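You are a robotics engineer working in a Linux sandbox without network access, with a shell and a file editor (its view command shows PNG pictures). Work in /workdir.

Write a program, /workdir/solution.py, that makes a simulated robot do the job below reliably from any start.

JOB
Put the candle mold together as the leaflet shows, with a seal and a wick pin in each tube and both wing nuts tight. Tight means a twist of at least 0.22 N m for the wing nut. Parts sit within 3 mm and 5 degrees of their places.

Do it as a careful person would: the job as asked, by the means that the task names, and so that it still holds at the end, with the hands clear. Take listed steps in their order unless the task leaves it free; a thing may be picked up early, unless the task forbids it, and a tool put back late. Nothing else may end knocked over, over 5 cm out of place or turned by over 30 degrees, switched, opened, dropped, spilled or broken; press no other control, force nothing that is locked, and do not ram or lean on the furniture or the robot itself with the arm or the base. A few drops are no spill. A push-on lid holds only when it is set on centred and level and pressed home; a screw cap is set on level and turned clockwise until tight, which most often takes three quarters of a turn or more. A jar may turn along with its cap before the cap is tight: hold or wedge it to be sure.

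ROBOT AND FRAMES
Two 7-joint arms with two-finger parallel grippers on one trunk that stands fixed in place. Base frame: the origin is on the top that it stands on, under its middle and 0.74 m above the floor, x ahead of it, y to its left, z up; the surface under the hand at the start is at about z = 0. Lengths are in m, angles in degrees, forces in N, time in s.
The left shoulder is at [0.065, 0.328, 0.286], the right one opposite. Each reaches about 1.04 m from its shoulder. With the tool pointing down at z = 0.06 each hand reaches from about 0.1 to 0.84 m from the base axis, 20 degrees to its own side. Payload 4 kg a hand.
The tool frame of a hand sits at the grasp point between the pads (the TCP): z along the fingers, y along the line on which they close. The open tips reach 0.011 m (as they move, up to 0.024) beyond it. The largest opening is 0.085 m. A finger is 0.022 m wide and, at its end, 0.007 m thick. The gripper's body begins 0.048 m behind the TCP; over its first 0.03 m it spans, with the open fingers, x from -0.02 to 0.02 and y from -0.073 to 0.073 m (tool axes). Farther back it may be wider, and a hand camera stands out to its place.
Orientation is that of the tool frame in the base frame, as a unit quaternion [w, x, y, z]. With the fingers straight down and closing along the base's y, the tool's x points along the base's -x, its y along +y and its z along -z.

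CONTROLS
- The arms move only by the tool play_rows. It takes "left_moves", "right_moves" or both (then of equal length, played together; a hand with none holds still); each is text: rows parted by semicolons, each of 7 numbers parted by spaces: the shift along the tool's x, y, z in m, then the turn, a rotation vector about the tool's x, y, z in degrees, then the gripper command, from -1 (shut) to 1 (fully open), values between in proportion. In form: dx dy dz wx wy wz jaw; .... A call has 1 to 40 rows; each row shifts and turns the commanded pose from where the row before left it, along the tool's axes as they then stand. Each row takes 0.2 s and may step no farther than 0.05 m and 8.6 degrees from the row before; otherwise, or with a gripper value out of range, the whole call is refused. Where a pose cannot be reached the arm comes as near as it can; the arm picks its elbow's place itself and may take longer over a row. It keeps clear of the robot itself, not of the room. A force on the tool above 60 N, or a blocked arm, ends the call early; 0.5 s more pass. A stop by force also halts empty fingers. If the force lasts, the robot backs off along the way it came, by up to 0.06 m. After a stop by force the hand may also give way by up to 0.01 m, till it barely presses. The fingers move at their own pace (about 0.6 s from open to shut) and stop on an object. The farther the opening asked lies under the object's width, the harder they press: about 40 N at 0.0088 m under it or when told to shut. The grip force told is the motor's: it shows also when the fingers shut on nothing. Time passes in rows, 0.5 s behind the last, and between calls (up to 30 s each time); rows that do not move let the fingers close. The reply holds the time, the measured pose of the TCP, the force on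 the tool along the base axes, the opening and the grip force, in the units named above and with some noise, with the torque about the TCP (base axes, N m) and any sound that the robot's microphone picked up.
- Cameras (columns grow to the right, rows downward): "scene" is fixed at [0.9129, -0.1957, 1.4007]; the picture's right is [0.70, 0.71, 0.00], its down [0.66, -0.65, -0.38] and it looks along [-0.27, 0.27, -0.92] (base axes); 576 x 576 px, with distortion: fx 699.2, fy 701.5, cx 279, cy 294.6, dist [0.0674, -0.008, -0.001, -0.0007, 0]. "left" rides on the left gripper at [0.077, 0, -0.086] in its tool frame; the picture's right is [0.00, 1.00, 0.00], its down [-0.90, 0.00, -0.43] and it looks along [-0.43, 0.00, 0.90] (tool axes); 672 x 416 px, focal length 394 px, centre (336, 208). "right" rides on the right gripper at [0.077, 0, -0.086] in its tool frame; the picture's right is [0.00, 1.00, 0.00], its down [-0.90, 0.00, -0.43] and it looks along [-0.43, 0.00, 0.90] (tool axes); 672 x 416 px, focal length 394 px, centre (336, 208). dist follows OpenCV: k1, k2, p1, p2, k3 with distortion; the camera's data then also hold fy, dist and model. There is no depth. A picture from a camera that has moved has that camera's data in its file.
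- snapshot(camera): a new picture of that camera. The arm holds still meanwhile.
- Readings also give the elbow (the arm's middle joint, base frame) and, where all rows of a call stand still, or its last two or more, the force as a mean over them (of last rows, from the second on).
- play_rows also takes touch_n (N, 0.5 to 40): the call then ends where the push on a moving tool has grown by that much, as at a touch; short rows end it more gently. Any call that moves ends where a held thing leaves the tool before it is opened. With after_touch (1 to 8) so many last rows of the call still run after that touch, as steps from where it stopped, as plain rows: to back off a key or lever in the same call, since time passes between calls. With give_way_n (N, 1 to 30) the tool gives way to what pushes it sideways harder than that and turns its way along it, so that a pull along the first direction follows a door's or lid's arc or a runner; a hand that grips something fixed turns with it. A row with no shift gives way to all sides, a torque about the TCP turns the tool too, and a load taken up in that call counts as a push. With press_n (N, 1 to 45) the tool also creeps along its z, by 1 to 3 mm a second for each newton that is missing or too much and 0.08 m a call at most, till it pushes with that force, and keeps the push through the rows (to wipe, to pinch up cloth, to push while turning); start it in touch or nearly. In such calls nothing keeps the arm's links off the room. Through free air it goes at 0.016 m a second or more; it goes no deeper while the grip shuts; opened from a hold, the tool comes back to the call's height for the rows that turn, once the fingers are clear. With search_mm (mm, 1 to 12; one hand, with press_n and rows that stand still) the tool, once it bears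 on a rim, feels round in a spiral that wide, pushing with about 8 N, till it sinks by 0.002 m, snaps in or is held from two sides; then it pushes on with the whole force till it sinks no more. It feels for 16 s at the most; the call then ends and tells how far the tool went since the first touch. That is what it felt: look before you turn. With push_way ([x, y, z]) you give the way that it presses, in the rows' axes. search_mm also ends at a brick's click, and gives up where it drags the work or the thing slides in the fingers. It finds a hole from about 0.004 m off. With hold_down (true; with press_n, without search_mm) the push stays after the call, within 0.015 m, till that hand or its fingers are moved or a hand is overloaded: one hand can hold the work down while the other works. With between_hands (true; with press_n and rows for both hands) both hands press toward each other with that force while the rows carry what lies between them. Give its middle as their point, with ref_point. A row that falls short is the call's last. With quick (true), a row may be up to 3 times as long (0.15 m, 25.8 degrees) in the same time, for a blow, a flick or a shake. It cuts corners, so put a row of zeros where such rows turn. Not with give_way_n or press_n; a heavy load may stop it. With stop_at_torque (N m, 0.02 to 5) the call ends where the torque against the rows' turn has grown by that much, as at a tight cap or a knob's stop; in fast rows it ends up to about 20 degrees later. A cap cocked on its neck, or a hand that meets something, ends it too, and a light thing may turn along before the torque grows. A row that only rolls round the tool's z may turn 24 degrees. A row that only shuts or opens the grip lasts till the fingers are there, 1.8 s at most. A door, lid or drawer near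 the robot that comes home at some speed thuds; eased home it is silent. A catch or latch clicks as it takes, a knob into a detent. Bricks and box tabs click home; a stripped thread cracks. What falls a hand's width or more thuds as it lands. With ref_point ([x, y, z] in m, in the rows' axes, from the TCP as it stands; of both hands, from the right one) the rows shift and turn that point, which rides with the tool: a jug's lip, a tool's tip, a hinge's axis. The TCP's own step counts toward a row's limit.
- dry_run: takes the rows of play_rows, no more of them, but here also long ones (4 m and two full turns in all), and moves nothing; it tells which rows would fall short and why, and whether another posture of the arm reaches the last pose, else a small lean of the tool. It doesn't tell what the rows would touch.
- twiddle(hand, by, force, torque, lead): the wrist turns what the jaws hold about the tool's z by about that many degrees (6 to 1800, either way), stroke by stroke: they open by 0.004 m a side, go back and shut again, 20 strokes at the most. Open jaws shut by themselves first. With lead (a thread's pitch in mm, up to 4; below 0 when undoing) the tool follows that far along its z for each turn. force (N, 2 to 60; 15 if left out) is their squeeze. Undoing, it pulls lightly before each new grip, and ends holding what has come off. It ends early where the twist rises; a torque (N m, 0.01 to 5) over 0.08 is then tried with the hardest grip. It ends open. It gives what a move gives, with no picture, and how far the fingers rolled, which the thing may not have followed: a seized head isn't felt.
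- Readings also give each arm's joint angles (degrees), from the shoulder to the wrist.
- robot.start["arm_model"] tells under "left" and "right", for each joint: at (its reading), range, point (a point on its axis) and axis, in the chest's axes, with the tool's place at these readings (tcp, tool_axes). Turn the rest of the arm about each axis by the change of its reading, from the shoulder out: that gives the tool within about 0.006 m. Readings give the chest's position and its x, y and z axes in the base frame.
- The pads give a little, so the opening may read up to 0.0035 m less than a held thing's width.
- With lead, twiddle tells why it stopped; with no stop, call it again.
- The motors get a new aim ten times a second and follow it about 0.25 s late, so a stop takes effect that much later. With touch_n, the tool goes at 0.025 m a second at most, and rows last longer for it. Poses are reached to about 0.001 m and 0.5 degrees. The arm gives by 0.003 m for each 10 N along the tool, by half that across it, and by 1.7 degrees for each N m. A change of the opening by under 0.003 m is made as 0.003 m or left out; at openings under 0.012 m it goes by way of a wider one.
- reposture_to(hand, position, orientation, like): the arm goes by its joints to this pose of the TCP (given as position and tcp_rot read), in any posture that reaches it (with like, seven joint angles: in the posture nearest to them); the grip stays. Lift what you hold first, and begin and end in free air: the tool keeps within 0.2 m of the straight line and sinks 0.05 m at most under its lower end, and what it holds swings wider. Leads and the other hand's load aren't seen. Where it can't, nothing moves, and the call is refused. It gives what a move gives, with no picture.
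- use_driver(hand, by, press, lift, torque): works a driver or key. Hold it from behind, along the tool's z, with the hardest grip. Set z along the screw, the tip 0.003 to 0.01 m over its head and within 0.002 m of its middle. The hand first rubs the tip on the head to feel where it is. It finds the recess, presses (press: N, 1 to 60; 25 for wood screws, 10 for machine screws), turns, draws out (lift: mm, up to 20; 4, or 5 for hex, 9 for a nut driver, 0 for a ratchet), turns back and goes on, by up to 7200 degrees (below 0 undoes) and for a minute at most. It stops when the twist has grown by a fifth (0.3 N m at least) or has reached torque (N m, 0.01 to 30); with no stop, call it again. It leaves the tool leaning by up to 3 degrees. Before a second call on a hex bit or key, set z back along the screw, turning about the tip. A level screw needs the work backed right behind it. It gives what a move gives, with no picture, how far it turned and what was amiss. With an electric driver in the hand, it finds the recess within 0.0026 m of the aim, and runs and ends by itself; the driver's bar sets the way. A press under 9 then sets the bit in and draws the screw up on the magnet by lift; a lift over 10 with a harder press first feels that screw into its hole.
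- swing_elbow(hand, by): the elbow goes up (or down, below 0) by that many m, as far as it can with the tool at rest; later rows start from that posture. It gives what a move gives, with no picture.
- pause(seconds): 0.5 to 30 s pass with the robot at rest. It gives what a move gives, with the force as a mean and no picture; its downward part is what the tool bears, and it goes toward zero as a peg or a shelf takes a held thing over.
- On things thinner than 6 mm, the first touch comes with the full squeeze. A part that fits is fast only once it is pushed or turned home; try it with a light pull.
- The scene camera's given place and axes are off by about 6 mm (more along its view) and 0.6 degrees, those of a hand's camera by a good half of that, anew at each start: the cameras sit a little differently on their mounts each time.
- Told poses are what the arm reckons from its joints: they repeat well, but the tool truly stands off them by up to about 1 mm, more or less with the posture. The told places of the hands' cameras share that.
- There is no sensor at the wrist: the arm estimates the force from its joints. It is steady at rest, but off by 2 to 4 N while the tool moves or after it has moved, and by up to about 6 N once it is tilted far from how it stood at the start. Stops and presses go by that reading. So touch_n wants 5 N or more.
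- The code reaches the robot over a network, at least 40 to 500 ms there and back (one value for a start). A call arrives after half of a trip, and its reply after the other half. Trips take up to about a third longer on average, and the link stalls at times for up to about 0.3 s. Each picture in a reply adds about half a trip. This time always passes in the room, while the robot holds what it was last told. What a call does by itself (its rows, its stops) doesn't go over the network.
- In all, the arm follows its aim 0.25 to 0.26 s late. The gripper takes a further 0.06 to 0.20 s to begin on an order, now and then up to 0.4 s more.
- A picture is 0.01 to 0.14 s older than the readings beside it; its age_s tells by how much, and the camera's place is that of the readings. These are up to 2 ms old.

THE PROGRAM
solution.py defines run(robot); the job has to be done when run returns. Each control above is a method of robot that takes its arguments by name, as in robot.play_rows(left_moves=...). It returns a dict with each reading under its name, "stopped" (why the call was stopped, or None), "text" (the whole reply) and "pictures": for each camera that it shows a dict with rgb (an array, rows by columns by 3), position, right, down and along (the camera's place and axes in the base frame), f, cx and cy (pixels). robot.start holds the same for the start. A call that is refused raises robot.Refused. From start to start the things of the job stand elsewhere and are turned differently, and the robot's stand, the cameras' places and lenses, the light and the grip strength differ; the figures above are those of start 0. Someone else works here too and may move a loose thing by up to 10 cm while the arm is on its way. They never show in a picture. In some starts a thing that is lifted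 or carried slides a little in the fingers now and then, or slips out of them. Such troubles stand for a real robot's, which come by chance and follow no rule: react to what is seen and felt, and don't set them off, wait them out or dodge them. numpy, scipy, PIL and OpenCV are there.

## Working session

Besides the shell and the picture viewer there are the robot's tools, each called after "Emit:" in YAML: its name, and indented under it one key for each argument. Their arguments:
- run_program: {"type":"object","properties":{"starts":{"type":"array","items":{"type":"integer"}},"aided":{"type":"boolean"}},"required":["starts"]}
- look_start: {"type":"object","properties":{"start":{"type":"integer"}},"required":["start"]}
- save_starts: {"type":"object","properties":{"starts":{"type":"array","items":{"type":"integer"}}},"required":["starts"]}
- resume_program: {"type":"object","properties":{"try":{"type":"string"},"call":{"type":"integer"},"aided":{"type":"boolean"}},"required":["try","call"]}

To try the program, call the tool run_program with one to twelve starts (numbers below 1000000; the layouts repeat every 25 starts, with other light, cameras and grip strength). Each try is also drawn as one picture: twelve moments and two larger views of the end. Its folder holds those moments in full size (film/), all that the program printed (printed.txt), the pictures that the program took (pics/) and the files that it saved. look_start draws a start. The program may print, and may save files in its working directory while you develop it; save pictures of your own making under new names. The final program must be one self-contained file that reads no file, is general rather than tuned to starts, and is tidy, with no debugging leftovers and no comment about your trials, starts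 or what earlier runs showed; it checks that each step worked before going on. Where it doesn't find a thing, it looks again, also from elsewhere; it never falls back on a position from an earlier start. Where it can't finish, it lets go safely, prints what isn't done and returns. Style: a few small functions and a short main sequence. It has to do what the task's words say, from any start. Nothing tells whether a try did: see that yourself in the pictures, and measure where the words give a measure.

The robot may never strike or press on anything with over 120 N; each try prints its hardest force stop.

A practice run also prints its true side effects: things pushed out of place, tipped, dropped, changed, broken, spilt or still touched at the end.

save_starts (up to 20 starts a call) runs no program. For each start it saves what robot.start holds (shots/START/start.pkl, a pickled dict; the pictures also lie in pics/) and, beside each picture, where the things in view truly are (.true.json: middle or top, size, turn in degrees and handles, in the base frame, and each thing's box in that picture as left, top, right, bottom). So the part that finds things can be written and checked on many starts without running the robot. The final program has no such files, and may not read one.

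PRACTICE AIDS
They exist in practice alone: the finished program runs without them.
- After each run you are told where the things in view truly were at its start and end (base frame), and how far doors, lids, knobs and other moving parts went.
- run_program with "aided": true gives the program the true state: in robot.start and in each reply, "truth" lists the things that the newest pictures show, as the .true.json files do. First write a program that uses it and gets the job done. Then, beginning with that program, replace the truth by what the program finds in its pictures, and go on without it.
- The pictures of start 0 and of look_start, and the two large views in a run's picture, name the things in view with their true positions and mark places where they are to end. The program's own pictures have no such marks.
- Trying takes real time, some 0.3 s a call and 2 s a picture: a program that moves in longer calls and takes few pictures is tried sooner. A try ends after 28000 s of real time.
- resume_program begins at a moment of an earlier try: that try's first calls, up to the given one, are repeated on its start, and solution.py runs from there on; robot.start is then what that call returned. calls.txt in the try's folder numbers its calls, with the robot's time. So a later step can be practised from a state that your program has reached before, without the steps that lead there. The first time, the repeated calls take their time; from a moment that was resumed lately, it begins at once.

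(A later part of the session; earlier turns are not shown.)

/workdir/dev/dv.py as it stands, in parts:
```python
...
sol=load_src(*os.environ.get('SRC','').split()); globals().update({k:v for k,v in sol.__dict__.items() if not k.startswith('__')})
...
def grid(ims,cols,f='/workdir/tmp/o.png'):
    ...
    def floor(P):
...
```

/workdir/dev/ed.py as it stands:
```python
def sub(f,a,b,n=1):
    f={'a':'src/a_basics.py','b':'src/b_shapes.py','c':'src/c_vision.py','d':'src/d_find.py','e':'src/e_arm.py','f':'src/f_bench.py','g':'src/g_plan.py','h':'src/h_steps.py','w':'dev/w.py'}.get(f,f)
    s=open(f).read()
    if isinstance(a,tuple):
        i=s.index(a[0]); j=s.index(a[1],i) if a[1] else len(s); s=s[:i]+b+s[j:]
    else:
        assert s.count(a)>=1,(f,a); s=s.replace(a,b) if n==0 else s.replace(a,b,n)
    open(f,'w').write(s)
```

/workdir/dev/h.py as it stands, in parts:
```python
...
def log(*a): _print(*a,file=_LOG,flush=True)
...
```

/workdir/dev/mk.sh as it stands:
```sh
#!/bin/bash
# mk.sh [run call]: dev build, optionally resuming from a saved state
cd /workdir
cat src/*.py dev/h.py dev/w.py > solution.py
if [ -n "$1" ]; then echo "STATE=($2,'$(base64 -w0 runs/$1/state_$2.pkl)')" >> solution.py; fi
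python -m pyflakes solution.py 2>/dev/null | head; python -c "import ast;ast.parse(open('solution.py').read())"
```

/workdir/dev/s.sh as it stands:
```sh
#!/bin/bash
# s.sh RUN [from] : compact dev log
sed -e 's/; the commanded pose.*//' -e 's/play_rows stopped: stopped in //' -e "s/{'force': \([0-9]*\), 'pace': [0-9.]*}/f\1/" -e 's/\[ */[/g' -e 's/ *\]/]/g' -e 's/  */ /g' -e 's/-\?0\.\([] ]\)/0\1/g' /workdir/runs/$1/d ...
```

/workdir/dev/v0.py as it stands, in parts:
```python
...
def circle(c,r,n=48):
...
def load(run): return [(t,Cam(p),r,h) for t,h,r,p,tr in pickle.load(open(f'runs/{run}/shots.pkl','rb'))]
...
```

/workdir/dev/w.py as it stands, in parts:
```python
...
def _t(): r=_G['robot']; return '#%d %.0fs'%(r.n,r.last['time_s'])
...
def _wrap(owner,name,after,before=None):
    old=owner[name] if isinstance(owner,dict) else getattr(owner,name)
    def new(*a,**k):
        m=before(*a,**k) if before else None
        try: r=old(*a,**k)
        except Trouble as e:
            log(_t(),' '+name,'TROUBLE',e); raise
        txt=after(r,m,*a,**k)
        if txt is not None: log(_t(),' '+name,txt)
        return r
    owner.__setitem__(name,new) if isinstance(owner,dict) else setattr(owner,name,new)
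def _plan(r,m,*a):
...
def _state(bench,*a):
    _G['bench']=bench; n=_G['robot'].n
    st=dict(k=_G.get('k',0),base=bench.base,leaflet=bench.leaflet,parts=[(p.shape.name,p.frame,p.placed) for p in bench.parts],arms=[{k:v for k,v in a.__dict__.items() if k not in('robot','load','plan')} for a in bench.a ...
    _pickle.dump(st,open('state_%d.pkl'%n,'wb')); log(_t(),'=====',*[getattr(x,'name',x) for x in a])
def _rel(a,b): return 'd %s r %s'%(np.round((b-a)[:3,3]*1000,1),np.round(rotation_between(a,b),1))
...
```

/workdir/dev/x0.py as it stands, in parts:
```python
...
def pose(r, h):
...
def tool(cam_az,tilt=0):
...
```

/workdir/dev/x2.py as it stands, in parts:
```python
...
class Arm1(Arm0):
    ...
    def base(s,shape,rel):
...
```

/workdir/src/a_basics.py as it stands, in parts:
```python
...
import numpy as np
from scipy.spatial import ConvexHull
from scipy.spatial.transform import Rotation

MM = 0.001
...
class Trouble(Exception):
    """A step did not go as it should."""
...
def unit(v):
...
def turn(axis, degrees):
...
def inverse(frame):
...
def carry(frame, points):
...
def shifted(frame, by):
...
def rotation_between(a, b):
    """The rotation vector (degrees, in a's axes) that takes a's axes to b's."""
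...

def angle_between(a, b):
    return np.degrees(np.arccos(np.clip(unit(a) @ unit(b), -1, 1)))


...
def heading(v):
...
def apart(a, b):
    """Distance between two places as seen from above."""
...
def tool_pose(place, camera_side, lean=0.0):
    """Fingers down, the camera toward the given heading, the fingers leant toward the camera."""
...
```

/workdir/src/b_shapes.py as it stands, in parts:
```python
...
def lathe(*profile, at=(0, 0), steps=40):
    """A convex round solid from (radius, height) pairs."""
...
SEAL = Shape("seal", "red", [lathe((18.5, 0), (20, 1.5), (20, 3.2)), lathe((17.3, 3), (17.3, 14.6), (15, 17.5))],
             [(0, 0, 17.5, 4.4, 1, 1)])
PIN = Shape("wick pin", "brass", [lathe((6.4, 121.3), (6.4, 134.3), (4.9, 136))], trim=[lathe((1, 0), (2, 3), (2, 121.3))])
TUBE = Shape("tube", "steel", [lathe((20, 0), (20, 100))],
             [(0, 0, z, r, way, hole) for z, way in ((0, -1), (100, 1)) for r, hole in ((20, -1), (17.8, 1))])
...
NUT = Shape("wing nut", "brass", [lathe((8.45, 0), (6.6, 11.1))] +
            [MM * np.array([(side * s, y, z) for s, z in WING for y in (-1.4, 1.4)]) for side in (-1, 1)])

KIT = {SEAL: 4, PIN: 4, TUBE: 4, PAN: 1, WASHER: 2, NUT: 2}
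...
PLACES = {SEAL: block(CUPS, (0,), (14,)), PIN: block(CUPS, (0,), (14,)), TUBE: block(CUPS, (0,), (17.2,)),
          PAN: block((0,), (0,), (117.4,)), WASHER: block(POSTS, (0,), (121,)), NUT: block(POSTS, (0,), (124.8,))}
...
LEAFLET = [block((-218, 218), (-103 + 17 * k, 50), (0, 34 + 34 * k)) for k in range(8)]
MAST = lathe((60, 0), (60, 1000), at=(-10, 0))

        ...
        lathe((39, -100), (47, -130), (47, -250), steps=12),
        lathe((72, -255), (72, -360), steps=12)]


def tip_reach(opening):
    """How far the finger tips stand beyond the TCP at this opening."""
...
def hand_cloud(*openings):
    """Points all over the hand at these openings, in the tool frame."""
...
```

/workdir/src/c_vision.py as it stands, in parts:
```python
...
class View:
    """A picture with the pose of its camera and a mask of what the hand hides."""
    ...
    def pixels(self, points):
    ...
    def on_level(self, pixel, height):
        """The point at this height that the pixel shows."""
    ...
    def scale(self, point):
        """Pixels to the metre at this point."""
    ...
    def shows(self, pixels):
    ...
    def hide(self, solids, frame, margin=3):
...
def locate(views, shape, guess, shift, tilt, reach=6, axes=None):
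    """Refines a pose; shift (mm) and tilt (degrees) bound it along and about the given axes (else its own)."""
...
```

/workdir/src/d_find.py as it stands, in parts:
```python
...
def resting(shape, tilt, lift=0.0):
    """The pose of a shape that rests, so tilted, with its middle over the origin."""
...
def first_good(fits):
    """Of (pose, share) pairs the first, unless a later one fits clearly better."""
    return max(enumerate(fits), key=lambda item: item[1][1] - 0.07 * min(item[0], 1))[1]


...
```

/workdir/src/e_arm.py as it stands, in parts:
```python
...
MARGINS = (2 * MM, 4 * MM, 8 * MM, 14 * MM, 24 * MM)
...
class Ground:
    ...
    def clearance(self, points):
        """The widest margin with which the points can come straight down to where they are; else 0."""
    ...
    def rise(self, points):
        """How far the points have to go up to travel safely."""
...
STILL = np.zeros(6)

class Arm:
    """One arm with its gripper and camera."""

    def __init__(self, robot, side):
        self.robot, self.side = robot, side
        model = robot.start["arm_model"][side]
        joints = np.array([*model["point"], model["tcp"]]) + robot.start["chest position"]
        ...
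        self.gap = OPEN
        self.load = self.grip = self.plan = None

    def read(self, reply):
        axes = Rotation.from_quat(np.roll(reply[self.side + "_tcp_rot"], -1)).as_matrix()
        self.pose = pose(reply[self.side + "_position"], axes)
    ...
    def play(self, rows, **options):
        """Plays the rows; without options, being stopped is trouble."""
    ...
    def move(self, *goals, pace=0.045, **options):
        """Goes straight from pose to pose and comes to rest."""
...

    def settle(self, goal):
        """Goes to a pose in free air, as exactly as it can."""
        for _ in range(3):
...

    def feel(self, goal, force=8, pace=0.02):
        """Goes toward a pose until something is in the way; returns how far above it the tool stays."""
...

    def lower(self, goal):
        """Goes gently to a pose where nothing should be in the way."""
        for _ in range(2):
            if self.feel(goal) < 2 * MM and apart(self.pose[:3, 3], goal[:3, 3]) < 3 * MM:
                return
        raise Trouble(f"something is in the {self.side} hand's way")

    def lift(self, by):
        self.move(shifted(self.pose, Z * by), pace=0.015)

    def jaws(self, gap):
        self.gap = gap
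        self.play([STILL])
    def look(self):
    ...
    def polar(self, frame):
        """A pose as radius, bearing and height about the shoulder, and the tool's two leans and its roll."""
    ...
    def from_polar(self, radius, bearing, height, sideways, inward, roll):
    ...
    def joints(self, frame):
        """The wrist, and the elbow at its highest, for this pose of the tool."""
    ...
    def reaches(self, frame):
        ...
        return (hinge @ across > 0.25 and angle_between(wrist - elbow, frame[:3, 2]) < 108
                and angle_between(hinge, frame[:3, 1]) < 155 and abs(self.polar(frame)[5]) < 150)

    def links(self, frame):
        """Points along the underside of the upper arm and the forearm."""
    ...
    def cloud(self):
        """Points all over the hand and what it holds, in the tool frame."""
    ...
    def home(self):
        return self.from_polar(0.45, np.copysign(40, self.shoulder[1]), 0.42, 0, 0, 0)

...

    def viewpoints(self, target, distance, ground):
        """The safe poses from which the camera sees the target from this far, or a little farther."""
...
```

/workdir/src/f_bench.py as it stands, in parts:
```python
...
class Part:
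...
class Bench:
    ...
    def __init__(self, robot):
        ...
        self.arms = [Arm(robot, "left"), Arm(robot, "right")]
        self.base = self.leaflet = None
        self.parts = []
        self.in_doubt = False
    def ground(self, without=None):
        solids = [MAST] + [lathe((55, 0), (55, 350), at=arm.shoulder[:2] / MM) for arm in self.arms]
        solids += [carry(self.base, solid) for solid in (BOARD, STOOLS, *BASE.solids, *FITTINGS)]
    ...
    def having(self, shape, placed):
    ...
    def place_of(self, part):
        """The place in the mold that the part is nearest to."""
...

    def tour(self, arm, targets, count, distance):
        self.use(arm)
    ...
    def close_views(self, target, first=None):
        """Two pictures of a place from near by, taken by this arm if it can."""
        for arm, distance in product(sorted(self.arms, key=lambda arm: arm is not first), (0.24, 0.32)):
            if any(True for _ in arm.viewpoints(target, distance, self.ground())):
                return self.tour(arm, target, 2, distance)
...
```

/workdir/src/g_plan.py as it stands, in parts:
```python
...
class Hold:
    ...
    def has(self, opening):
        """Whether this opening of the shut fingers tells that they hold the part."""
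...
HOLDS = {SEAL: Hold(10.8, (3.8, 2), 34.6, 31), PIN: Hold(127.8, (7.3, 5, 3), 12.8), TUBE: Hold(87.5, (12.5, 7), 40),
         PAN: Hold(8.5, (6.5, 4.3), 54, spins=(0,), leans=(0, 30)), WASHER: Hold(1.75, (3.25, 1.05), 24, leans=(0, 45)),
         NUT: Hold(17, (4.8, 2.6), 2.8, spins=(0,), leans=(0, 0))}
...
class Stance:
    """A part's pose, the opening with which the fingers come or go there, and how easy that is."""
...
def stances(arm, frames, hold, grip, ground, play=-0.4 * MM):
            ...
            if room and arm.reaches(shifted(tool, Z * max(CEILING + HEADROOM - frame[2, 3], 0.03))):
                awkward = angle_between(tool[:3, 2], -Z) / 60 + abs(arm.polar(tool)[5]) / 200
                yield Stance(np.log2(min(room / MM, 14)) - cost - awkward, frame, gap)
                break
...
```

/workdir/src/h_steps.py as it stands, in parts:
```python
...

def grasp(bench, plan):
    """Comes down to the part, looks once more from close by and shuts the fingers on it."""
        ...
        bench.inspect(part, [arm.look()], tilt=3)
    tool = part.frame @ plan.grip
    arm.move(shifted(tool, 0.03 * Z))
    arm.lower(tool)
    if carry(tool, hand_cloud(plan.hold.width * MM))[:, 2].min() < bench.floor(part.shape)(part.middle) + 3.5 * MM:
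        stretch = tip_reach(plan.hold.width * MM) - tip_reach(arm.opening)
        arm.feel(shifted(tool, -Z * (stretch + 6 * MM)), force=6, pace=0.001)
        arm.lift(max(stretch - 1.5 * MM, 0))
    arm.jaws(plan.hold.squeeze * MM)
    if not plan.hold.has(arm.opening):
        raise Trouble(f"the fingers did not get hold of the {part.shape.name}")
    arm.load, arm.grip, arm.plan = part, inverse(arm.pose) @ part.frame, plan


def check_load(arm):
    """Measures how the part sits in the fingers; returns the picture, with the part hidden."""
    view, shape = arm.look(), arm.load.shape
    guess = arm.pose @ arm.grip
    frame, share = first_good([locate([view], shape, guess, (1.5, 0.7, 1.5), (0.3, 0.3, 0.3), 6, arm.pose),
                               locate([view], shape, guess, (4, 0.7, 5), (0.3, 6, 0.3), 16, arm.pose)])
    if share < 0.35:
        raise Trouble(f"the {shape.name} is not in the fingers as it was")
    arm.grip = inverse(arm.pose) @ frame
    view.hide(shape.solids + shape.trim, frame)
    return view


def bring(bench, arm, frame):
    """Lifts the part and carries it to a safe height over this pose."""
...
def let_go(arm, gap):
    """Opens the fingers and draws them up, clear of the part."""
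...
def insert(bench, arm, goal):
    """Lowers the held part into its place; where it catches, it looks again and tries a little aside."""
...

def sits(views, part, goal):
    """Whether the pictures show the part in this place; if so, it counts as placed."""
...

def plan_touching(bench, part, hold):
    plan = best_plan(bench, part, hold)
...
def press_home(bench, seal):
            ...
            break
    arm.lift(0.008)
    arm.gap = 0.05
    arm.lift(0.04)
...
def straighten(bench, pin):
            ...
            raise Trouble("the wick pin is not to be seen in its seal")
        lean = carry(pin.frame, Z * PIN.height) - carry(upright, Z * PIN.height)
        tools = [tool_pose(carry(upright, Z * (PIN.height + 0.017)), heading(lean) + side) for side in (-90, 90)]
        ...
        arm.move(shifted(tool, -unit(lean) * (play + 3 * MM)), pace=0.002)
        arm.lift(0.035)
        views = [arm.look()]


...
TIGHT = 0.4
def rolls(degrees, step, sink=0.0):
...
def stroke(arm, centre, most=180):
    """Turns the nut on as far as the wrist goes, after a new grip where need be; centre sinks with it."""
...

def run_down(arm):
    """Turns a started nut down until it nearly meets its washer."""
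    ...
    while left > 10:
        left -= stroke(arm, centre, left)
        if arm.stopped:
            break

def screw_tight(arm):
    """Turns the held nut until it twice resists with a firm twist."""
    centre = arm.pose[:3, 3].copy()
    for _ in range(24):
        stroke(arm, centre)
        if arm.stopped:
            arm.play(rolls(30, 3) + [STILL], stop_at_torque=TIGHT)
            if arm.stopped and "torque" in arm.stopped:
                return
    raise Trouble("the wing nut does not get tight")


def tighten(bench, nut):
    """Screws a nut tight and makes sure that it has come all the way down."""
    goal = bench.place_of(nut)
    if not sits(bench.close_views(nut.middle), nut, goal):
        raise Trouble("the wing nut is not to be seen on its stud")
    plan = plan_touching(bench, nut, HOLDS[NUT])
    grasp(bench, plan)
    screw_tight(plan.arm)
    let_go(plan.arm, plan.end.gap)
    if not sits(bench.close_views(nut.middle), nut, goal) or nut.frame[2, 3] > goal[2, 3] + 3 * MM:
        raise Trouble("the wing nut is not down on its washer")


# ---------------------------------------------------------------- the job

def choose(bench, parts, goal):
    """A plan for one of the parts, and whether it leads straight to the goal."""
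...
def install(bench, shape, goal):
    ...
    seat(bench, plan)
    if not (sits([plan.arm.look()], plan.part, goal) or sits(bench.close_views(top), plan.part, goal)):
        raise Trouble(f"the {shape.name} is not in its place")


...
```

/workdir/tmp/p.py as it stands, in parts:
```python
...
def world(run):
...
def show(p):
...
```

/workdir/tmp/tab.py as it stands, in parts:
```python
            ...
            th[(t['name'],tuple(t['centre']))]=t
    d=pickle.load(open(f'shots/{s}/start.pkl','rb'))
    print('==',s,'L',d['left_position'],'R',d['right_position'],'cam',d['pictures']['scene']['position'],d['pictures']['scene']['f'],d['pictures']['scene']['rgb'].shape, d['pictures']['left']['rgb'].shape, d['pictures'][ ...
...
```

```bash
cd /workdir; PYTHONPATH=dev python - <<'E'
from ed import sub
# shapes
sub('b','''for y in (-1.4, 1.4)]) for side in (-1, 1)])
''','''for y in (-1.4, 1.4)]) for side in (-1, 1)],
            [(0, 0, 11.1, 6.6, 1, -1), (0, 0, 11.1, 4.2, 1, 1)])
''')
sub('b','MAST = lathe((60, 0), (60, 1000), at=(-10, 0))','MAST = np.array([-0.01, 0, 0])')
sub('b','''        lathe((72, -255), (72, -360), steps=12)]
''','''        lathe((72, -255), (72, -360), steps=12)]
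HAND_BALLS = MM * np.array([(0, -45, -65, 32), (0, 45, -65, 32), (72, 0, -100, 30), (0, 0, -120, 50),
                            (40, 0, -155, 55), (0, 0, -220, 55), (0, 0, -300, 75)])
''')
# arm
sub('e','''class Arm:
''','''def balls(start, end, radius, count):
    """A row of balls (x, y, z, radius)."""
    return np.linspace([*start, radius], [*end, radius], count)


class Arm:
''')
sub('e','''        self.load = self.grip = self.plan = None
''','''        self.load = self.grip = self.plan = None
        self.obstacles = balls(MAST, MAST + Z, 0.04, 30)
        self.mishaps = []
''')
sub('e',('    def settle','    def feel'),'''    def is_at(self, goal, distance, degrees):
        return np.linalg.norm((self.pose - goal)[:3, 3]) < distance and twist(self.pose, goal) < degrees

    def settle(self, goal):
        """Goes to a pose in free air, as exactly as it can."""
        for _ in range(3):
            self.move(goal, pace=0.01)
            if self.is_at(goal, 0.5 * MM, 0.3):
                break

''')
sub('e',('    def lower','    def lift'),'''    def lower(self, goal):
        """Goes over a pose and gently down to it; nothing should be in the way."""
        over = shifted(goal, Z * max(self.pose[2, 3] - goal[2, 3], 0))
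        if not self.is_at(over, 1.5 * MM, 1):
            self.move(over, pace=0.02)
        for _ in range(2 * self.is_at(over, 6 * MM, 3)):
            if self.feel(goal) < 2 * MM and self.is_at(goal, 5 * MM, 3):
                return
        self.mishaps.append(goal)
        raise Trouble(f"something is in the {self.side} hand's way")

''')
sub('a','''def angle_between''','''def twist(a, b):
    return np.linalg.norm(rotation_between(a, b))


def angle_between''')
sub('e','''                and angle_between(hinge, frame[:3, 1]) < 155 and abs(self.polar(frame)[5]) < 150)
''','''                and angle_between(hinge, frame[:3, 1]) < 155 and abs(self.polar(frame)[5]) < 150 and self.is_clear(frame))

    def body(self, frame):
        """Balls that cover the arm and the hand for this pose of the tool."""
        wrist, elbow = self.joints(frame)
        return np.vstack([balls(self.shoulder * (1, 1, 0), self.shoulder, 0.05, 8),
                          balls(self.shoulder, 0.75 * self.shoulder + 0.25 * elbow, 0.09, 3),
                          balls(self.shoulder, elbow, 0.06, 10), balls(elbow, wrist, 0.06, 8),
                          np.c_[carry(frame, HAND_BALLS[:, :3]), HAND_BALLS[:, 3]]])

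    def is_clear(self, frame):
        body = self.body(frame)
        return np.all(cdist(body[:, :3], self.obstacles[:, :3]) > body[:, 3:] + self.obstacles[:, 3])

    def dislike(self, frame):
        """How awkward a pose is; one that has led to trouble is worse."""
        troubles = sum(apart(frame[:3, 3], bad[:3, 3]) < 0.025 and twist(frame, bad) < 25 for bad in self.mishaps)
        return angle_between(frame[:3, 2], -Z) / 60 + abs(self.polar(frame)[5]) / 200 + 2 * troubles
''')
sub('a','from scipy.spatial import ConvexHull\n','from scipy.spatial import ConvexHull\nfrom scipy.spatial.distance import cdist\n')
sub('g','''                awkward = angle_between(tool[:3, 2], -Z) / 60 + abs(arm.polar(tool)[5]) / 200
                yield Stance(np.log2(min(room / MM, 14)) - cost - awkward, frame, gap)''','''                yield Stance(np.log2(min(room / MM, 14)) - cost - arm.dislike(tool), frame, gap)''')
sub('e','np.copysign(40, self.shoulder[1])','np.copysign(85, self.shoulder[1])')
sub('e',('    def viewpoints','    def tour'),'''    def viewpoints(self, target, distance, ground, sideways=(0,)):
        """The safe poses from which the camera sees the target from this far, or a little farther."""
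        found = []
        for leans in product(sideways, (20, 0, -20, -40), range(-120, 121, 30)):
            axes = self.from_polar(0, heading(target - self.shoulder), 0, *leans)
            camera = axes @ self.mount
            frame = shifted(axes, target - carry(camera, distance * Z))
            more = max(ground.rise(carry(frame, self.cloud())), 0) / max(-camera[2, 2], 0.1)
            frame = shifted(frame, -more * camera[:3, 2])
            sight = np.linspace(target, carry(frame, self.mount[:3, 3]), 12)[7:]
            if (camera[2, 2] < -0.72 and more < 0.13 and self.reaches(frame)
                    and ground.rise(carry(frame, self.cloud())) < MM
                    and ground.clearance(np.vstack([self.links(frame), sight])) == MARGINS[-1]):
                found.append(frame)
        return found if len(found) > 1 or len(sideways) > 1 else self.viewpoints(target, distance, ground, (0, -22, 22))

''')
# bench
sub('f','''        self.base = self.leaflet = None
''','''        for arm, other in (self.arms, self.arms[::-1]):
            arm.obstacles = np.vstack([arm.obstacles, other.body(other.home())])
        self.base = self.leaflet = None
''')
sub('f','''        solids = [MAST] + [lathe((55, 0), (55, 350), at=arm.shoulder[:2] / MM) for arm in self.arms]''',
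'''        solids = [lathe((55, 0), (55, 100), at=foot[:2] / MM) for foot in (MAST, *(arm.shoulder for arm in self.arms))]''')
sub('f','if any(True for _ in arm.viewpoints(target, distance, self.ground())):','if arm.viewpoints(target, distance, self.ground()):')
# steps
sub('h',('    tool = part.frame @ plan.grip\n    arm.move(shifted(tool, 0.03','def bring'),'''    tool = part.frame @ plan.grip
    arm.lower(tool)
    if carry(part.frame @ plan.hold.axis, Z * plan.hold.height * MM)[2] < bench.floor(part.shape)(part.middle) + 8.5 * MM:
        skim_floor(arm, plan.hold.width * MM)
    arm.jaws(plan.hold.squeeze * MM)
    if not plan.hold.has(arm.opening):
        arm.mishaps.append(tool)
        raise Trouble(f"the fingers did not get hold of the {part.shape.name}")
    arm.load, arm.grip, arm.plan = part, inverse(arm.pose) @ part.frame, plan


def check_load(arm):
    """Measures how the part sits in the fingers; returns the picture, with the part hidden."""
    view, shape = arm.look(), arm.load.shape
    slips = [((1.5, 0.7, 1.5), 0.3, 6), ((6, 0.7, 6), 0.3, 22)] + [((4, 0.7, 4), (0.3, 8, 0.3), 22)] * (shape is not PIN)
    frame, share = first_good([locate([view], shape, arm.pose @ arm.grip, *slip, arm.pose) for slip in slips])
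    if share < 0.35:
        raise Trouble(f"the {shape.name} is not in the fingers as it was")
    arm.grip = inverse(arm.pose) @ frame
    view.hide(shape.solids + shape.trim, frame)
    return view


''')
sub('h','''def grasp(bench, plan):''','''def skim_floor(arm, width):
    """Feels for the ground just below, and stays where the tips will graze it once they are shut to this width."""
    start, stretch = arm.pose, tip_reach(width) - tip_reach(arm.opening)
    above = arm.feel(shifted(start, -Z * (stretch + 6 * MM)), force=6, pace=0.001)
    arm.move(shifted(start, Z * max(above - 7.5 * MM, -3.5 * MM)), pace=0.005)


def grasp(bench, plan):''')
sub('d','item[1][1] - 0.07 * min(item[0], 1))[1]','item[1][1] - 0.07 * min(item[0], 1) - 0.03 * min(item[0], 2))[1]')
sub('h','''def plan_touching''','''def confirm(bench, part, goal, arm=None):
    """Makes sure that the part sits in its place: at a glance from where the arm stands, else from two sides."""
    top = carry(goal, Z * part.shape.height)
    if not (arm and sits([arm.look()], part, goal) or sits(bench.close_views(top), part, goal)):
        raise Trouble(f"the {part.shape.name} is not to be seen in its place")


def plan_touching''')
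sub('h',('    arm.lift(0.008)\n    arm.gap = 0.05','        lean = carry(pin.frame'),'''    arm.lift(0.045)
    arm.jaws(0.05)
    if height > MM:
        raise Trouble("the seal does not go home")
    confirm(bench, seal, seal.frame, arm)


def straighten(bench, pin):
    """Pushes a leaning pin's head just past upright, which levers its foot to the middle of the seal."""
    upright, arm = bench.place_of(pin), None
    for _ in range(4):
        confirm(bench, pin, upright, arm)
''')
sub('h','''        arm.lift(0.035)
        views = [arm.look()]
''','''        arm.lift(0.035)
''')
sub('h',('def screw_tight','# ---------------------------------------------------------------- the job'),'''def screw_tight(arm):
    """Turns the held nut until it twice resists with a firm twist."""
    centre = arm.pose[:3, 3].copy()
    for _ in range(24):
        stroke(arm, centre)
        if resists(arm):
            arm.play(rolls(20, 3) + [STILL], stop_at_torque=TIGHT)
            if resists(arm):
                return
    raise Trouble("the wing nut does not get tight")


def tighten(bench, nut):
    """Screws a nut tight and makes sure that it has come all the way down."""
    goal = bench.place_of(nut)
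    confirm(bench, nut, goal)
    plan = plan_touching(bench, nut, HOLDS[NUT])
    grasp(bench, plan)
    screw_tight(plan.arm)
    let_go(plan.arm, max(plan.end.gap, plan.arm.opening + 0.01))
    confirm(bench, nut, goal)
    if nut.frame[2, 3] > goal[2, 3] + 3.5 * MM:
        raise Trouble("the wing nut is not down on its washer")


''')
sub('h','''def run_down(arm):''','''def resists(arm):
    """Whether the nut has stopped the wrist or pried the fingers apart; either takes more twist than is asked for."""
    return "torque" in (arm.stopped or "") or arm.opening > 7 * MM


def run_down(arm):''')
sub('h','''        left -= stroke(arm, centre, left)
        if arm.stopped:''','''        left -= stroke(arm, centre, left)
        if arm.stopped or resists(arm):''')
sub('h','''    if not (sits([plan.arm.look()], plan.part, goal) or sits(bench.close_views(top), plan.part, goal)):
        raise Trouble(f"the {shape.name} is not in its place")
''','''    confirm(bench, plan.part, goal, plan.arm)
''')
sub('h','''        check_load(arm)
        insert(bench, arm, goal)
''','''        check_load(arm)
        if shape is TUBE:
            slip_over_pin(bench, arm, goal)
        insert(bench, arm, goal)
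''')
sub('h','''def sits(views''','''def slip_over_pin(bench, arm, goal):
    """Lowers a tube's mouth past the head of its wick pin, halfway to where that leans."""
    heads = [carry(pin.frame, Z * PIN.height) - goal[:3, 3] for pin in bench.having(PIN, placed=True)]
    arm.lower(shifted(goal @ inverse(arm.grip), min(heads, key=np.linalg.norm) * (0.5, 0.5, 0.85)))


def sits(views''')
sub('w',"log(_t(),'=====',*[getattr(x,'name',x) for x in a])","log(_t(),'=====',*[getattr(x,'name',x) for x in a])")
sub('w',"    owner.__setitem__(name,new) if","    new.__name__=name\n    owner.__setitem__(name,new) if")
E
bash dev/mk.sh; sed -n 80,100p dev/dv.py | head -22; ls tmp/*.py; time python tmp/p.py 017_start7 017_start2 017_start15 017_start23
```

```text
def survey(run):
    import types
    log=readlog(run); S=types.SimpleNamespace(log=log,truth=alltruth(log),views={'left':[],'right':[],'scene':[]})
    st=log[0][3]; S.arms={h:sol.Arm(types.SimpleNamespace(start=st),h) for h in ('left','right')}
    for n,name,args,r in log:
        if isinstance(r,dict) and 'left_position' in r: last=r
        if name=='snapshot':
            h=args['camera']; p=r['pictures'][h]
            if h=='scene': v=View(p,white_balance(p))
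            else:
                v=View(p,S.arms[h].tint); v.hide(finger_solids(last[h+'_gripper_width']),v.told@inverse(S.arms[h].mount))
            v.n=n; S.views[h].append(v)
    return S
def calibrate0(views,base,spread):
    def seen_by(view):
        return lambda n: view.frame@inverse(nudge(n[:6]))@inverse(view.frame)@base@nudge([*n[6:9],0,0,n[9]])
    n,share=adjust([(v,BASE,seen_by(v)) for v in views],[.004]*3+[.006]*3+spread,12)
    for v in views: v.frame=v.frame@nudge(n[:6])
    return nudge(n[:6]),base@nudge([*n[6:9],0,0,n[9]])
def prepared(run):
    S=survey(run); sv=S.views['scene']
tmp/a.py
tmp/b.py
tmp/c.py
tmp/j.py
tmp/k.py
tmp/mont.py
tmp/n.py
tmp/nb.py
tmp/p.py
tmp/ph.py
tmp/pl.py
tmp/plan.py
tmp/q.py
tmp/run1.py
tmp/t.py
tmp/t2.py
tmp/tab.py
tmp/v.py
017_start7
  seal     | l | l | l | l
  wick pin | l | l | l | l
  tube     | l | l | l | s0/d12.5 l e2.8 (2.6/16 2.2/16) a30 lean 30>30
  pan      | l
  washer   | s0/d3.2 l e3.5 (2.0/16 1.6/16) a0 lean 0>0 | s-7/d3.3 l e0.7 (1.7/16 1.6/16) a15 lean 15>15
  wing nut | DOWN97R s-4/d3.7 l e3.1 (3.3/16 3.2/16) a94 lean 15>15 | DOWN29 s6/d1.3 l e3.3 (3.2/16 2.5/16) a83 lean 15>53 | l | DOWN97R s0/d3.7 l e2.9 (3.4/16 2.5/16) a99 lean 22>23 | DOWN29 s6/d1.3 l e3.1 (3.0/16 2.5/16) a83 lean 15>53 | l
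 17s
017_start2
  seal     | l | l | l | l
  wick pin | l | l | l | NONE(0)
  tube     | l | l | l | l
  pan      | l
  washer   | s0/d3.2 l e3.6 (2.0/16 1.6/16) a0 lean 0>0 | s-7/d3.3 l e0.0 (1.6/16 1.4/16) a22 lean 22>22
  wing nut | DOWN97R l | DOWN29 s6/d1.3 l e3.3 (3.1/16 2.6/16) a83 lean 15>53 | l | DOWN97R s-4/d3.7 l e2.4 (3.3/16 3.0/16) a91 lean 22>23 | DOWN29 s6/d1.3 l e3.3 (3.2/16 2.5/16) a83 lean 15>53 | l
 12s
017_start15
  seal     | l | l | l | s-0/d3.8 l e4.9 (2.5/16 3.4/16) a15 lean 15>15
  wick pin | l | l | l | l
  tube     | l | l | l | NONE(0)
  pan      | l
  washer   | s0/d3.2 l e3.6 (2.0/16 1.6/16) a0 lean 0>0 | s0/d3.2 l e3.7 (2.0/16 1.7/16) a0 lean 0>0
  wing nut | DOWN36 s6/d1.3 l e2.8 (3.2/16 2.0/16) a93 lean 15>56 | l | DOWN37 s-6/d1.3 l e2.4 (2.7/16 2.1/16) a84 lean 15>47 | l
 8s
017_start23
  seal     | l | l | l | s-4/d3.8 l e3.0 (3.5/16 2.9/16) a38 lean 11>38
  wick pin | l | l | l | l
  tube     | l | l | l | l
  pan      | s0/d6.5 r e4.5 (2.7/16 3.8/16) a0 lean 17>0
  washer   | s0/d3.2 l e3.6 (2.0/16 1.6/16) a0 lean 0>0 | s-0/d1.0 l e0.7 (1.7/16 1.5/16) a15 lean 15>15
  wing nut | DOWN29 s-7/d-0.5 l e-0.7 (1.4/16 2.8/16) a67 lean 30>37 | l | DOWN97R s-0/d-3.8 l e1.0 (3.6/16 3.4/16) a93 lean 0>4 | DOWN36 s-6/d1.3 l e3.0 (3.3/16 2.1/16) a83 lean 15>46 | l
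 12s
real	0m29.961s
user	0m49.744s
sys	0m0.395s
```

```bash
cd /workdir; for r in runs/023_* runs/024_start{4,5,13}; do bash dev/s.sh $(basename $r) | awk '$3=="choose"{c=$4" "$5" "$6" "$7" "$14} $3=="feel"{f=$6" "$NF} $3=="inspect"{f=""} $3=="grasp"&&f!=""{print c,"above",f,"w",$5,"dz",$11}'; done | head -50; cat > tmp/p2.py <<'E'
import sys; sys.path.insert(0,'tmp')
from p import *
for shape,xy,tilt in ((SEAL,(.06,-.24),0),(TUBE,(.05,-.24),0),(SEAL,(.07,-.09),0),(NUT,(.13,-.23),98),(NUT,(.05,-.127),98),(TUBE,(.2,-.26),90),(TUBE,(.203,-.322),0),(SEAL,(.0,-.15),0)):
    b=world('017_start7'); b.parts=[p for p in b.parts if apart(p.middle,xy)>.09]
    part=sol.Part(shape,pose([*xy,0])@resting(shape,tilt)); b.parts.append(part)
    vp=[len(a.viewpoints(part.middle,d,b.ground())) for a in b.arms for d in (.24,.32)]
    try: p,direct=sol.choose(b,[part],b.base@pose(PLACES[shape][0])); t=str(direct)+' '+show(p)+' roll %.0f'%p.arm.polar(p.start.frame@p.grip)[5]
    except Trouble as e: t='NONE'
    print(shape.name,xy,vp,t)
E
python tmp/p2.py
```

```text
s4/d4.3 wing nut DOWN29 14>52 above 5.0 touch w 36.0 dz 0.1]
s0/d3.0 wing nut DOWN98 1>15 above 4.2 touch w 36.0 dz -0.4]
s0/d1.7 wing nut DOWN98 0>12 above 0.9 3.] w 36.5 dz -4.]
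s0/d5.5 wing nut DOWN98 0>1 above 8.2 touch w 36.0 dz 3.4]
s0/d5.5 wing nut DOWN98 0>1 above 1.1 5.1] w 36.5 dz -4.1]
s0/d5.5 wing nut DOWN98 0>1 above 7.5 touch w 36.0 dz 2.6]
s0/d1.7 wing nut DOWN98 0>11 above 1.1 3.] w 36.0 dz -4.]
s7/d1.7 wing nut DOWN29 25>52 above 6.7 touch w 36.0 dz 1.6]
s-7/d4.3 wing nut DOWN30 23>45 above 6.1 touch w 35.7 dz 1.1]
s0/d3.0 wing nut DOWN98 1>15 above 4.7 touch w 36.1 dz -0.3]
s-7/d4.3 wing nut DOWN29 15>52 above 4.1 touch w 36.1 dz -0.9]
s0/d1.7 wing nut DOWN98 0>11 above 2.2 4.6] w 36.1 dz -2.9]
s7/d3.0 wing nut DOWN29 26>53 above 7.1 touch w 36.1 dz 2.6]
s-4/d4.3 wing nut DOWN98 1>1 above 3.4 touch w 36.0 dz -1.2]
s-7/d4.3 wing nut DOWN29 15>53 above 4.0 touch w 36.0 dz -1.]
s0/d4.3 wing nut DOWN98 7>7 above 5.0 touch w 36.0 dz -0.2]
s7/d4.3 wing nut DOWN29 15>53 above 4.3 touch w 36.5 dz -0.6]
s-4/d3.0 wing nut DOWN98 1>15 above 5.3 touch w 36.0 dz -0.2]
s-4/d3.0 wing nut DOWN29 8>60 above 4.3 touch w the dz of
s0/d3.0 wing nut DOWN98 0>10 above 2.7 6.] w 36.5 dz -2.7]
s4/d3.0 wing nut DOWN98 1>15 above 4.9 touch w 36.0 dz 0]
s7/d1.7 wing nut DOWN30 31>52 above 5.8 touch w 36.0 dz 0.3]
s0/d1.7 wing nut DOWN98 1>11 above 1.4 1.8] w 35.9 dz -3.8]
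s-0/d3.0 wing nut DOWN98 1>15 above 6.2 touch w 35.9 dz 0.8]
s0/d5.5 wing nut DOWN98 0>4 above 6.8 touch w 35.9 dz 1.3]
s0/d5.5 wing nut DOWN98 1>1 above 8.8 touch w 35.9 dz 4.]
s0/d1.7 wing nut DOWN98 0>10 above 2.2 4.7] w 36.9 dz -3.4]
s0/d3.0 wing nut DOWN98 0>15 above 6.6 touch w 35.9 dz 0.9]
s0/d4.3 wing nut DOWN98 0>5 above 5.9 touch w 35.9 dz 0.5]
s4/d3.0 wing nut DOWN98 0>9 above 3.4 touch w 35.9 dz -1.8]
s0/d3.0 wing nut DOWN98 1>15 above 5.6 touch w 35.9 dz 0.5]
s0/d5.5 wing nut DOWN98 0>4 above 7.0 touch w 35.9 dz 2.1]
s0/d5.5 wing nut DOWN98 0>4 above 3.5 touch w 35.9 dz -1.3]
s0/d5.5 wing nut DOWN98 0>4 above 5.2 touch w 35.9 dz -0.1]
s0/d5.5 wing nut DOWN98 0>4 above 8.9 touch w 35.9 dz 3.2]
s-0/d3.0 wing nut DOWN98 1>15 above 5.3 touch w 36.0 dz 0.3]
s0/d4.3 wing nut DOWN30 9>60 above 5.6 touch w the dz in
s-4/d3.0 wing nut DOWN98 0>9 above 3.5 7.5] w 36.4 dz -1.6]
s-4/d4.3 wing nut DOWN98 1>15 above 8.1 touch w 36.0 dz 3.1]
s4/d4.3 wing nut DOWN29 10>60 above 5.5 touch w the dz of
s4/d3.0 wing nut DOWN98 0>10 above 2.3 touch w 36.0 dz -2.4]
s0/d3.0 wing nut DOWN29 8>60 above 4.0 5.4] w 36.0 dz -0.9]
s-7/d3.0 wing nut DOWN98 1>15 above 5.4 touch w 36.0 dz 0.4]
s-0/d3.0 wing nut DOWN98 0>15 above 5.0 touch w 36.0 dz -0.2]
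s0/d1.7 wing nut DOWN98 1>12 above 1.2 1.9] w 36.0 dz -4.]
s7/d3.0 wing nut DOWN29 21>60 above 7.2 touch w 36.0 dz 1.8]
s0/d12.5 tube DOWN0 r roll above 7.3 touch w 39.6 dz -0.8]
s7/d1.3 wing nut DOWN29 15>53 above 7.6 touch w 36.4 dz 1.1]
s6/d1.3 wing nut DOWN29 15>53 above 5.4 touch w 36.0 dz -0.9]
s0/d4.8 wing nut direct 0>0 above -12.0 touch w 4.0 dz 0]
seal (0.06, -0.24) [2, 2, 4, 4] True s4/d3.8 r e0.7 (3.1/16 3.0/16) a38 lean 37>38 roll -14
tube (0.05, -0.24) [4, 3, 10, 10] True s-4/d12.5 r e0.6 (3.1/16 2.9/16) a38 lean 37>38 roll -19
seal (0.07, -0.09) [5, 6, 3, 3] NONE
wing nut (0.13, -0.23) [6, 6, 8, 8] False s7/d1.2 l e-4.4 (1.1/16 0.5/16) a103 lean 22>23 roll 98
wing nut (0.05, -0.127) [4, 4, 2, 2] False s-4/d3.7 l e0.1 (2.4/16 1.1/16) a102 lean 15>15 roll -74
tube (0.2, -0.26) [11, 11, 8, 8] True s0/d7.0 r e-1.8 (1.6/16 2.6/16) a38 lean 52>38 roll -98
tube (0.203, -0.322) [5, 5, 8, 6] True s0/d12.5 l e6.2 (3.1/16 3.5/16) a7 lean 7>7 roll 108
seal (0.0, -0.15) [9, 10, 6, 8] True s0/d3.8 l e4.0 (2.4/16 3.2/16) a22 lean 22>23 roll -54
```

```bash
cd /workdir; cat > tmp/p3.py <<'E'
import sys; sys.path.insert(0,'tmp')
from p import *
b=world('017_start7')
for xy in ((.06,-.24),(.07,-.09),(.13,-.23)):
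  b.parts=[p for p in b.parts if apart(p.middle,xy)>.09]; g=b.ground()
  for a in b.arms:
    print(xy,a.side,a.shoulder)
    for lean in (0,15,30,45):
        row=''
        for h in range(0,360,30):
            T=tool_pose([*xy,.03],h,lean); best=0
            for roll in (0,180):
                U=T@turn(Z,roll); oc=a.is_clear(U); a.is_clear=lambda f:True; r=a.reaches(U); del a.is_clear
                gc=g.clearance(np.vstack([carry(U,hand_cloud(.035,.05))+.004*Z,a.links(U)]))
                row+=('r' if not r else 'o' if not oc else 'g' if not gc else '.')
            row+=' '
        print('  ',lean,row)
E
python tmp/p3.py
```

```text
(0.06, -0.24) left [0.06   0.33   0.2859]
   0 oo oo oo ro ro oo oo oo oo or oo oo 
   15 oo oo ro ro ro oo oo oo oo or oo oo 
   30 oo oo ro rr ro oo oo gg rr rr rr oo 
   45 oo oo rr rr rr oo oo gg rr rr rr oo 
(0.06, -0.24) right [ 0.06   -0.33    0.2859]
   0 rr rr rr rr rr rr rr rr rr rr rr rr 
   15 rr rr rr rr rr rr rr rr rr rr rr rr 
   30 rr rr rr rr rr rr rr rr rr rr rr rr 
   45 rr rr rr rr rr rr rr rg rg ro ro rg 
(0.07, -0.09) left [0.06   0.33   0.2859]
   0 oo oo oo ro ro oo oo oo oo or or oo 
   15 oo oo ro ro rg gg gg gg rr rr rr oo 
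   30 oo oo ro ro ro gg gg rr rr rr rr rr 
   45 oo ro ro ro ro rg .g rr rr rr rr rr 
(0.07, -0.09) right [ 0.06   -0.33    0.2859]
   0 rr rr rr rr rr rr rr rr rr rr rr rr 
   15 rr rr rr rr rr rr rr rg rg ro ro ro 
   30 ro rr rr rr rr rr rg rg ro ro ro ro 
   45 ro rr rr rr rr rr rg rg ro ro ro ro 
(0.13, -0.23) left [0.06   0.33   0.2859]
   0 oo oo oo ro ro oo oo oo oo or or oo 
   15 oo oo oo ro ro oo gg .. gg gr or oo 
   30 oo oo oo ro ro gg .. .. rr rr rr oo 
   45 oo oo rr rr rr rr .. gg rr rr rr rr 
(0.13, -0.23) right [ 0.06   -0.33    0.2859]
   0 rr rr rr rr rr rr rr rr rr rr rr rr 
   15 rr rr rr rr rr rr rr rr rr rr rr rr 
   30 rr rr rr rr rr rr rr r. r. rr rr rr 
   45 rr rr rr rr rr rr r. rg rg r. ro rr 
```

```bash
cd /workdir; python - <<'E'
import cv2,glob,numpy as np
ims=[cv2.resize(cv2.imread(glob.glob(f'shots/{s}/pics/*scene.png')[0])[0:260,60:380],None,fx=1.5,fy=1.5,interpolation=cv2.INTER_CUBIC) for s in (24,8)]
cv2.imwrite('tmp/o.png',np.hstack(ims))
E
```

```text
(no output)
```

View /workdir/tmp/o.png

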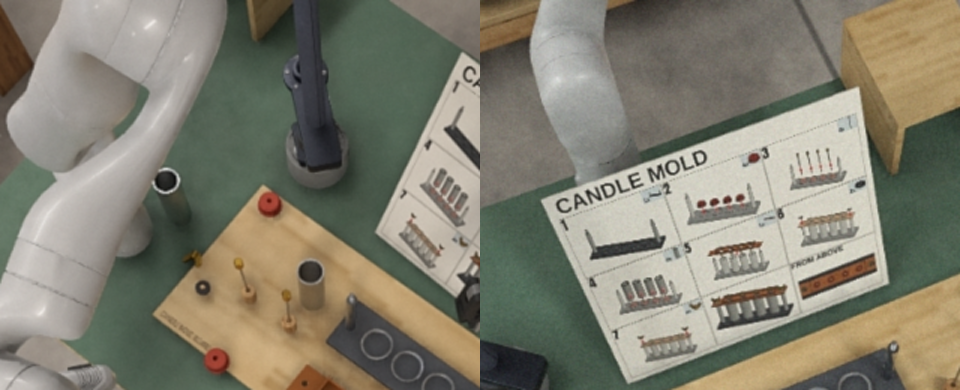

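```bash
cd /workdir; cat > tmp/m.py <<'E'
import sys; sys.path.insert(0,'dev')
from dv import *
C=[]
for s in os.listdir('shots'):
    st=pickle.load(open(f'shots/{s}/start.pkl','rb')); v=View(st['pictures']['scene'])
    zs=np.arange(0,1,.02); ok=v.shows(v.pixels(np.c_[0*zs,0*zs,zs])); C.append((zs[ok].max() if ok.any() else -1,s,v))
C.sort(key=lambda c:-c[0]); print([(round(c[0],2),c[1],np.round(c[2].eye,1).tolist()) for c in C[:8]])
ims=[]
for z,s,v in C[:3]:
    c=v.pixels(np.array([0,0,.25])); k=1.5; o=np.array([210,230])-c*k
    im=cv2.warpAffine(v.rgb.astype(np.uint8),np.float32([[k,0,o[0]],[0,k,o[1]]]),(420,460),flags=cv2.INTER_CUBIC)
    for z in np.arange(0,.9,.1):
        u=v.pixels(np.array([-.01,0,z]))*k+o; cv2.circle(im,tuple(u.astype(int)),2,(255,255,0),-1); cv2.putText(im,'%.1f'%z,tuple((u+[30,0]).astype(int)),0,.4,(255,255,0))
    ims.append(im)
grid(ims,3)
E
python tmp/m.py
```

```text
[(np.float64(0.68), '18', [0.6, 0.4, 1.5]), (np.float64(0.48), '17', [0.7, -0.1, 1.1]), (np.float64(0.48), '2', [1.4, 0.1, 0.7]), (np.float64(0.48), '4', [0.8, -0.1, 1.1]), (np.float64(0.46), '5', [0.7, -0.4, 1.4]), (np.float64(0.46), '1', [0.8, 0.1, 1.1]), (np.float64(0.44), '23', [1.1, -0.1, 0.9]), (np.float64(0.42), '21', [0.8, -0.1, 1.1])]
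```

View /workdir/tmp/o.png

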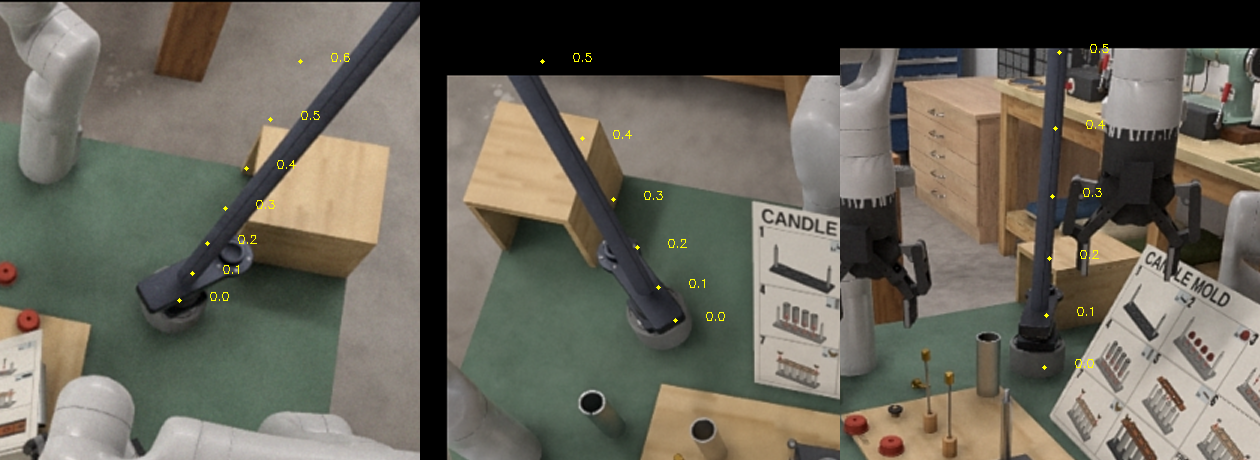

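```bash
cd /workdir; cat >> tmp/m.py <<'E'
N=[];D=[]
for (z,s,v),pts in zip(C[:3],[((215,245),(400,15)),((632,258),(522,78)),((202,280),(216,50))]):
    c=v.pixels(np.array([0,0,.25])); o=np.array([210,230])-c*1.5
    a,b=[v.on_level((np.array(p)-o)/1.5,0.0)-v.eye for p in pts]; n=unit(np.cross(a,b)); N.append(n); D.append(n@v.eye)
N=np.array(N);D=np.array(D)
for z in (.05,.1,.3,.5,.7): print(z,np.linalg.lstsq(N[:,:2],D-N[:,2]*z,rcond=None)[:2])
for (z,s,v),p,w in zip(C[:3],[(174,308),(658-420,318),(1038-840,360)],[(66,27),(66,25),(54,18)]):
    c=v.pixels(np.array([0,0,.25])); o=np.array([210,230])-c*1.5; P=v.on_level((np.array(p)-o)/1.5,0.015); print(P,w[0]/1.5/v.scale(P),w[1]/1.5/v.scale(np.array([-.05,0,.3])))
v=C[0][2]; print('arm base',60/1.5/v.scale(np.array([.06,-.33,.05])))
E
python tmp/m.py | tail -9
```

```text
0.05 (array([0.9676, 0.3068]), array([0.0767]))
0.1 (array([0.9139, 0.2933]), array([0.0707]))
0.3 (array([0.6987, 0.2392]), array([0.0491]))
0.5 (array([0.4836, 0.1852]), array([0.0314]))
0.7 (array([0.2684, 0.1312]), array([0.0176]))
[0.0104 0.0124 0.015 ] 0.10821405755558434 0.036698945640073394
[-0.022  -0.0228  0.015 ] 0.11821129431108014 0.03496025694334735
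[-0.0088 -0.0115  0.015 ] 0.09814820055380977 0.02993875920599152
arm base 0.10082564625045129
```

```bash
cd /workdir; sed -i 's/((632,258),(522,78))/((212,258),(102,78))/' tmp/m.py; python tmp/m.py | tail -9 | head -5
```

```text
0.05 (array([-0.0169, -0.0105]), array([0.]))
0.1 (array([-0.031 , -0.0112]), array([0.]))
0.3 (array([-0.0874, -0.014 ]), array([0.]))
0.5 (array([-0.1438, -0.0169]), array([0.]))
0.7 (array([-0.2002, -0.0198]), array([0.]))
```

```bash
cd /workdir; PYTHONPATH=dev python - <<'E'
from ed import sub
sub('b','MAST = np.array([-0.01, 0, 0])','MAST = np.array([(-0.005, -0.005, 0), (-0.28, -0.02, 1)])')
sub('e','balls(MAST, MAST + Z, 0.04, 30)','balls(*MAST, 0.03, 30)')
sub('f','[lathe((55, 0), (55, 100), at=foot[:2] / MM) for foot in (MAST, ','[lathe((52, 0), (52, 90), at=foot[:2] / MM) for foot in (MAST[0], ')
E
python tmp/p3.py | grep -A4 left; python tmp/p2.py
```

```text
(0.06, -0.24) left [0.06   0.33   0.2859]
   0 oo oo oo ro ro oo oo oo oo or oo oo 
   15 oo oo ro ro ro oo oo oo o. or o. oo 
   30 oo oo ro rr ro oo oo gg rr rr rr gg 
   45 oo oo rr rr rr oo oo gg rr rr rr oo 
--
(0.07, -0.09) left [0.06   0.33   0.2859]
   0 .. gg gg r. r. .. .. gg gg .r .r .. 
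   15 gg gg rg rg rg gg gg gg rr rr rr oo 
   30 oo gg ro ro ro gg gg rr rr rr rr rr 
   45 oo ro ro ro ro rg .g rr rr rr rr rr 
--
(0.13, -0.23) left [0.06   0.33   0.2859]
   0 oo oo oo ro ro oo oo oo oo or or oo 
   15 oo oo oo ro ro oo gg .. gg gr gr oo 
   30 oo oo oo ro ro gg .. .. rr rr rr oo 
   45 oo oo rr rr rr rr .. gg rr rr rr rr 
seal (0.06, -0.24) [3, 3, 7, 7] True s4/d3.8 r e0.8 (3.2/16 3.0/16) a38 lean 38>38 roll -0
tube (0.05, -0.24) [4, 7, 4, 3] True s0/d12.5 l e4.4 (2.7/16 3.2/16) a22 lean 22>23 roll -149
seal (0.07, -0.09) [13, 13, 5, 5] NONE
wing nut (0.13, -0.23) [9, 9, 8, 8] False s7/d1.2 l e-3.0 (1.1/16 1.9/16) a103 lean 22>23 roll 98
wing nut (0.05, -0.127) [11, 11, 3, 3] False s4/d6.2 l e4.7 (2.5/16 3.1/16) a98 lean 0>1 roll 107
tube (0.2, -0.26) [11, 11, 8, 8] True s0/d7.0 r e-1.8 (1.6/16 2.6/16) a38 lean 52>38 roll -98
tube (0.203, -0.322) [5, 5, 8, 6] True s0/d12.5 l e6.2 (3.1/16 3.5/16) a7 lean 7>7 roll 108
seal (0.0, -0.15) [14, 12, 3, 3] True s0/d3.8 l e6.5 (3.8/16 2.8/16) a0 lean 0>0 roll 7
```

```bash
cd /workdir; bash dev/mk.sh
```

```text
(no output)
```

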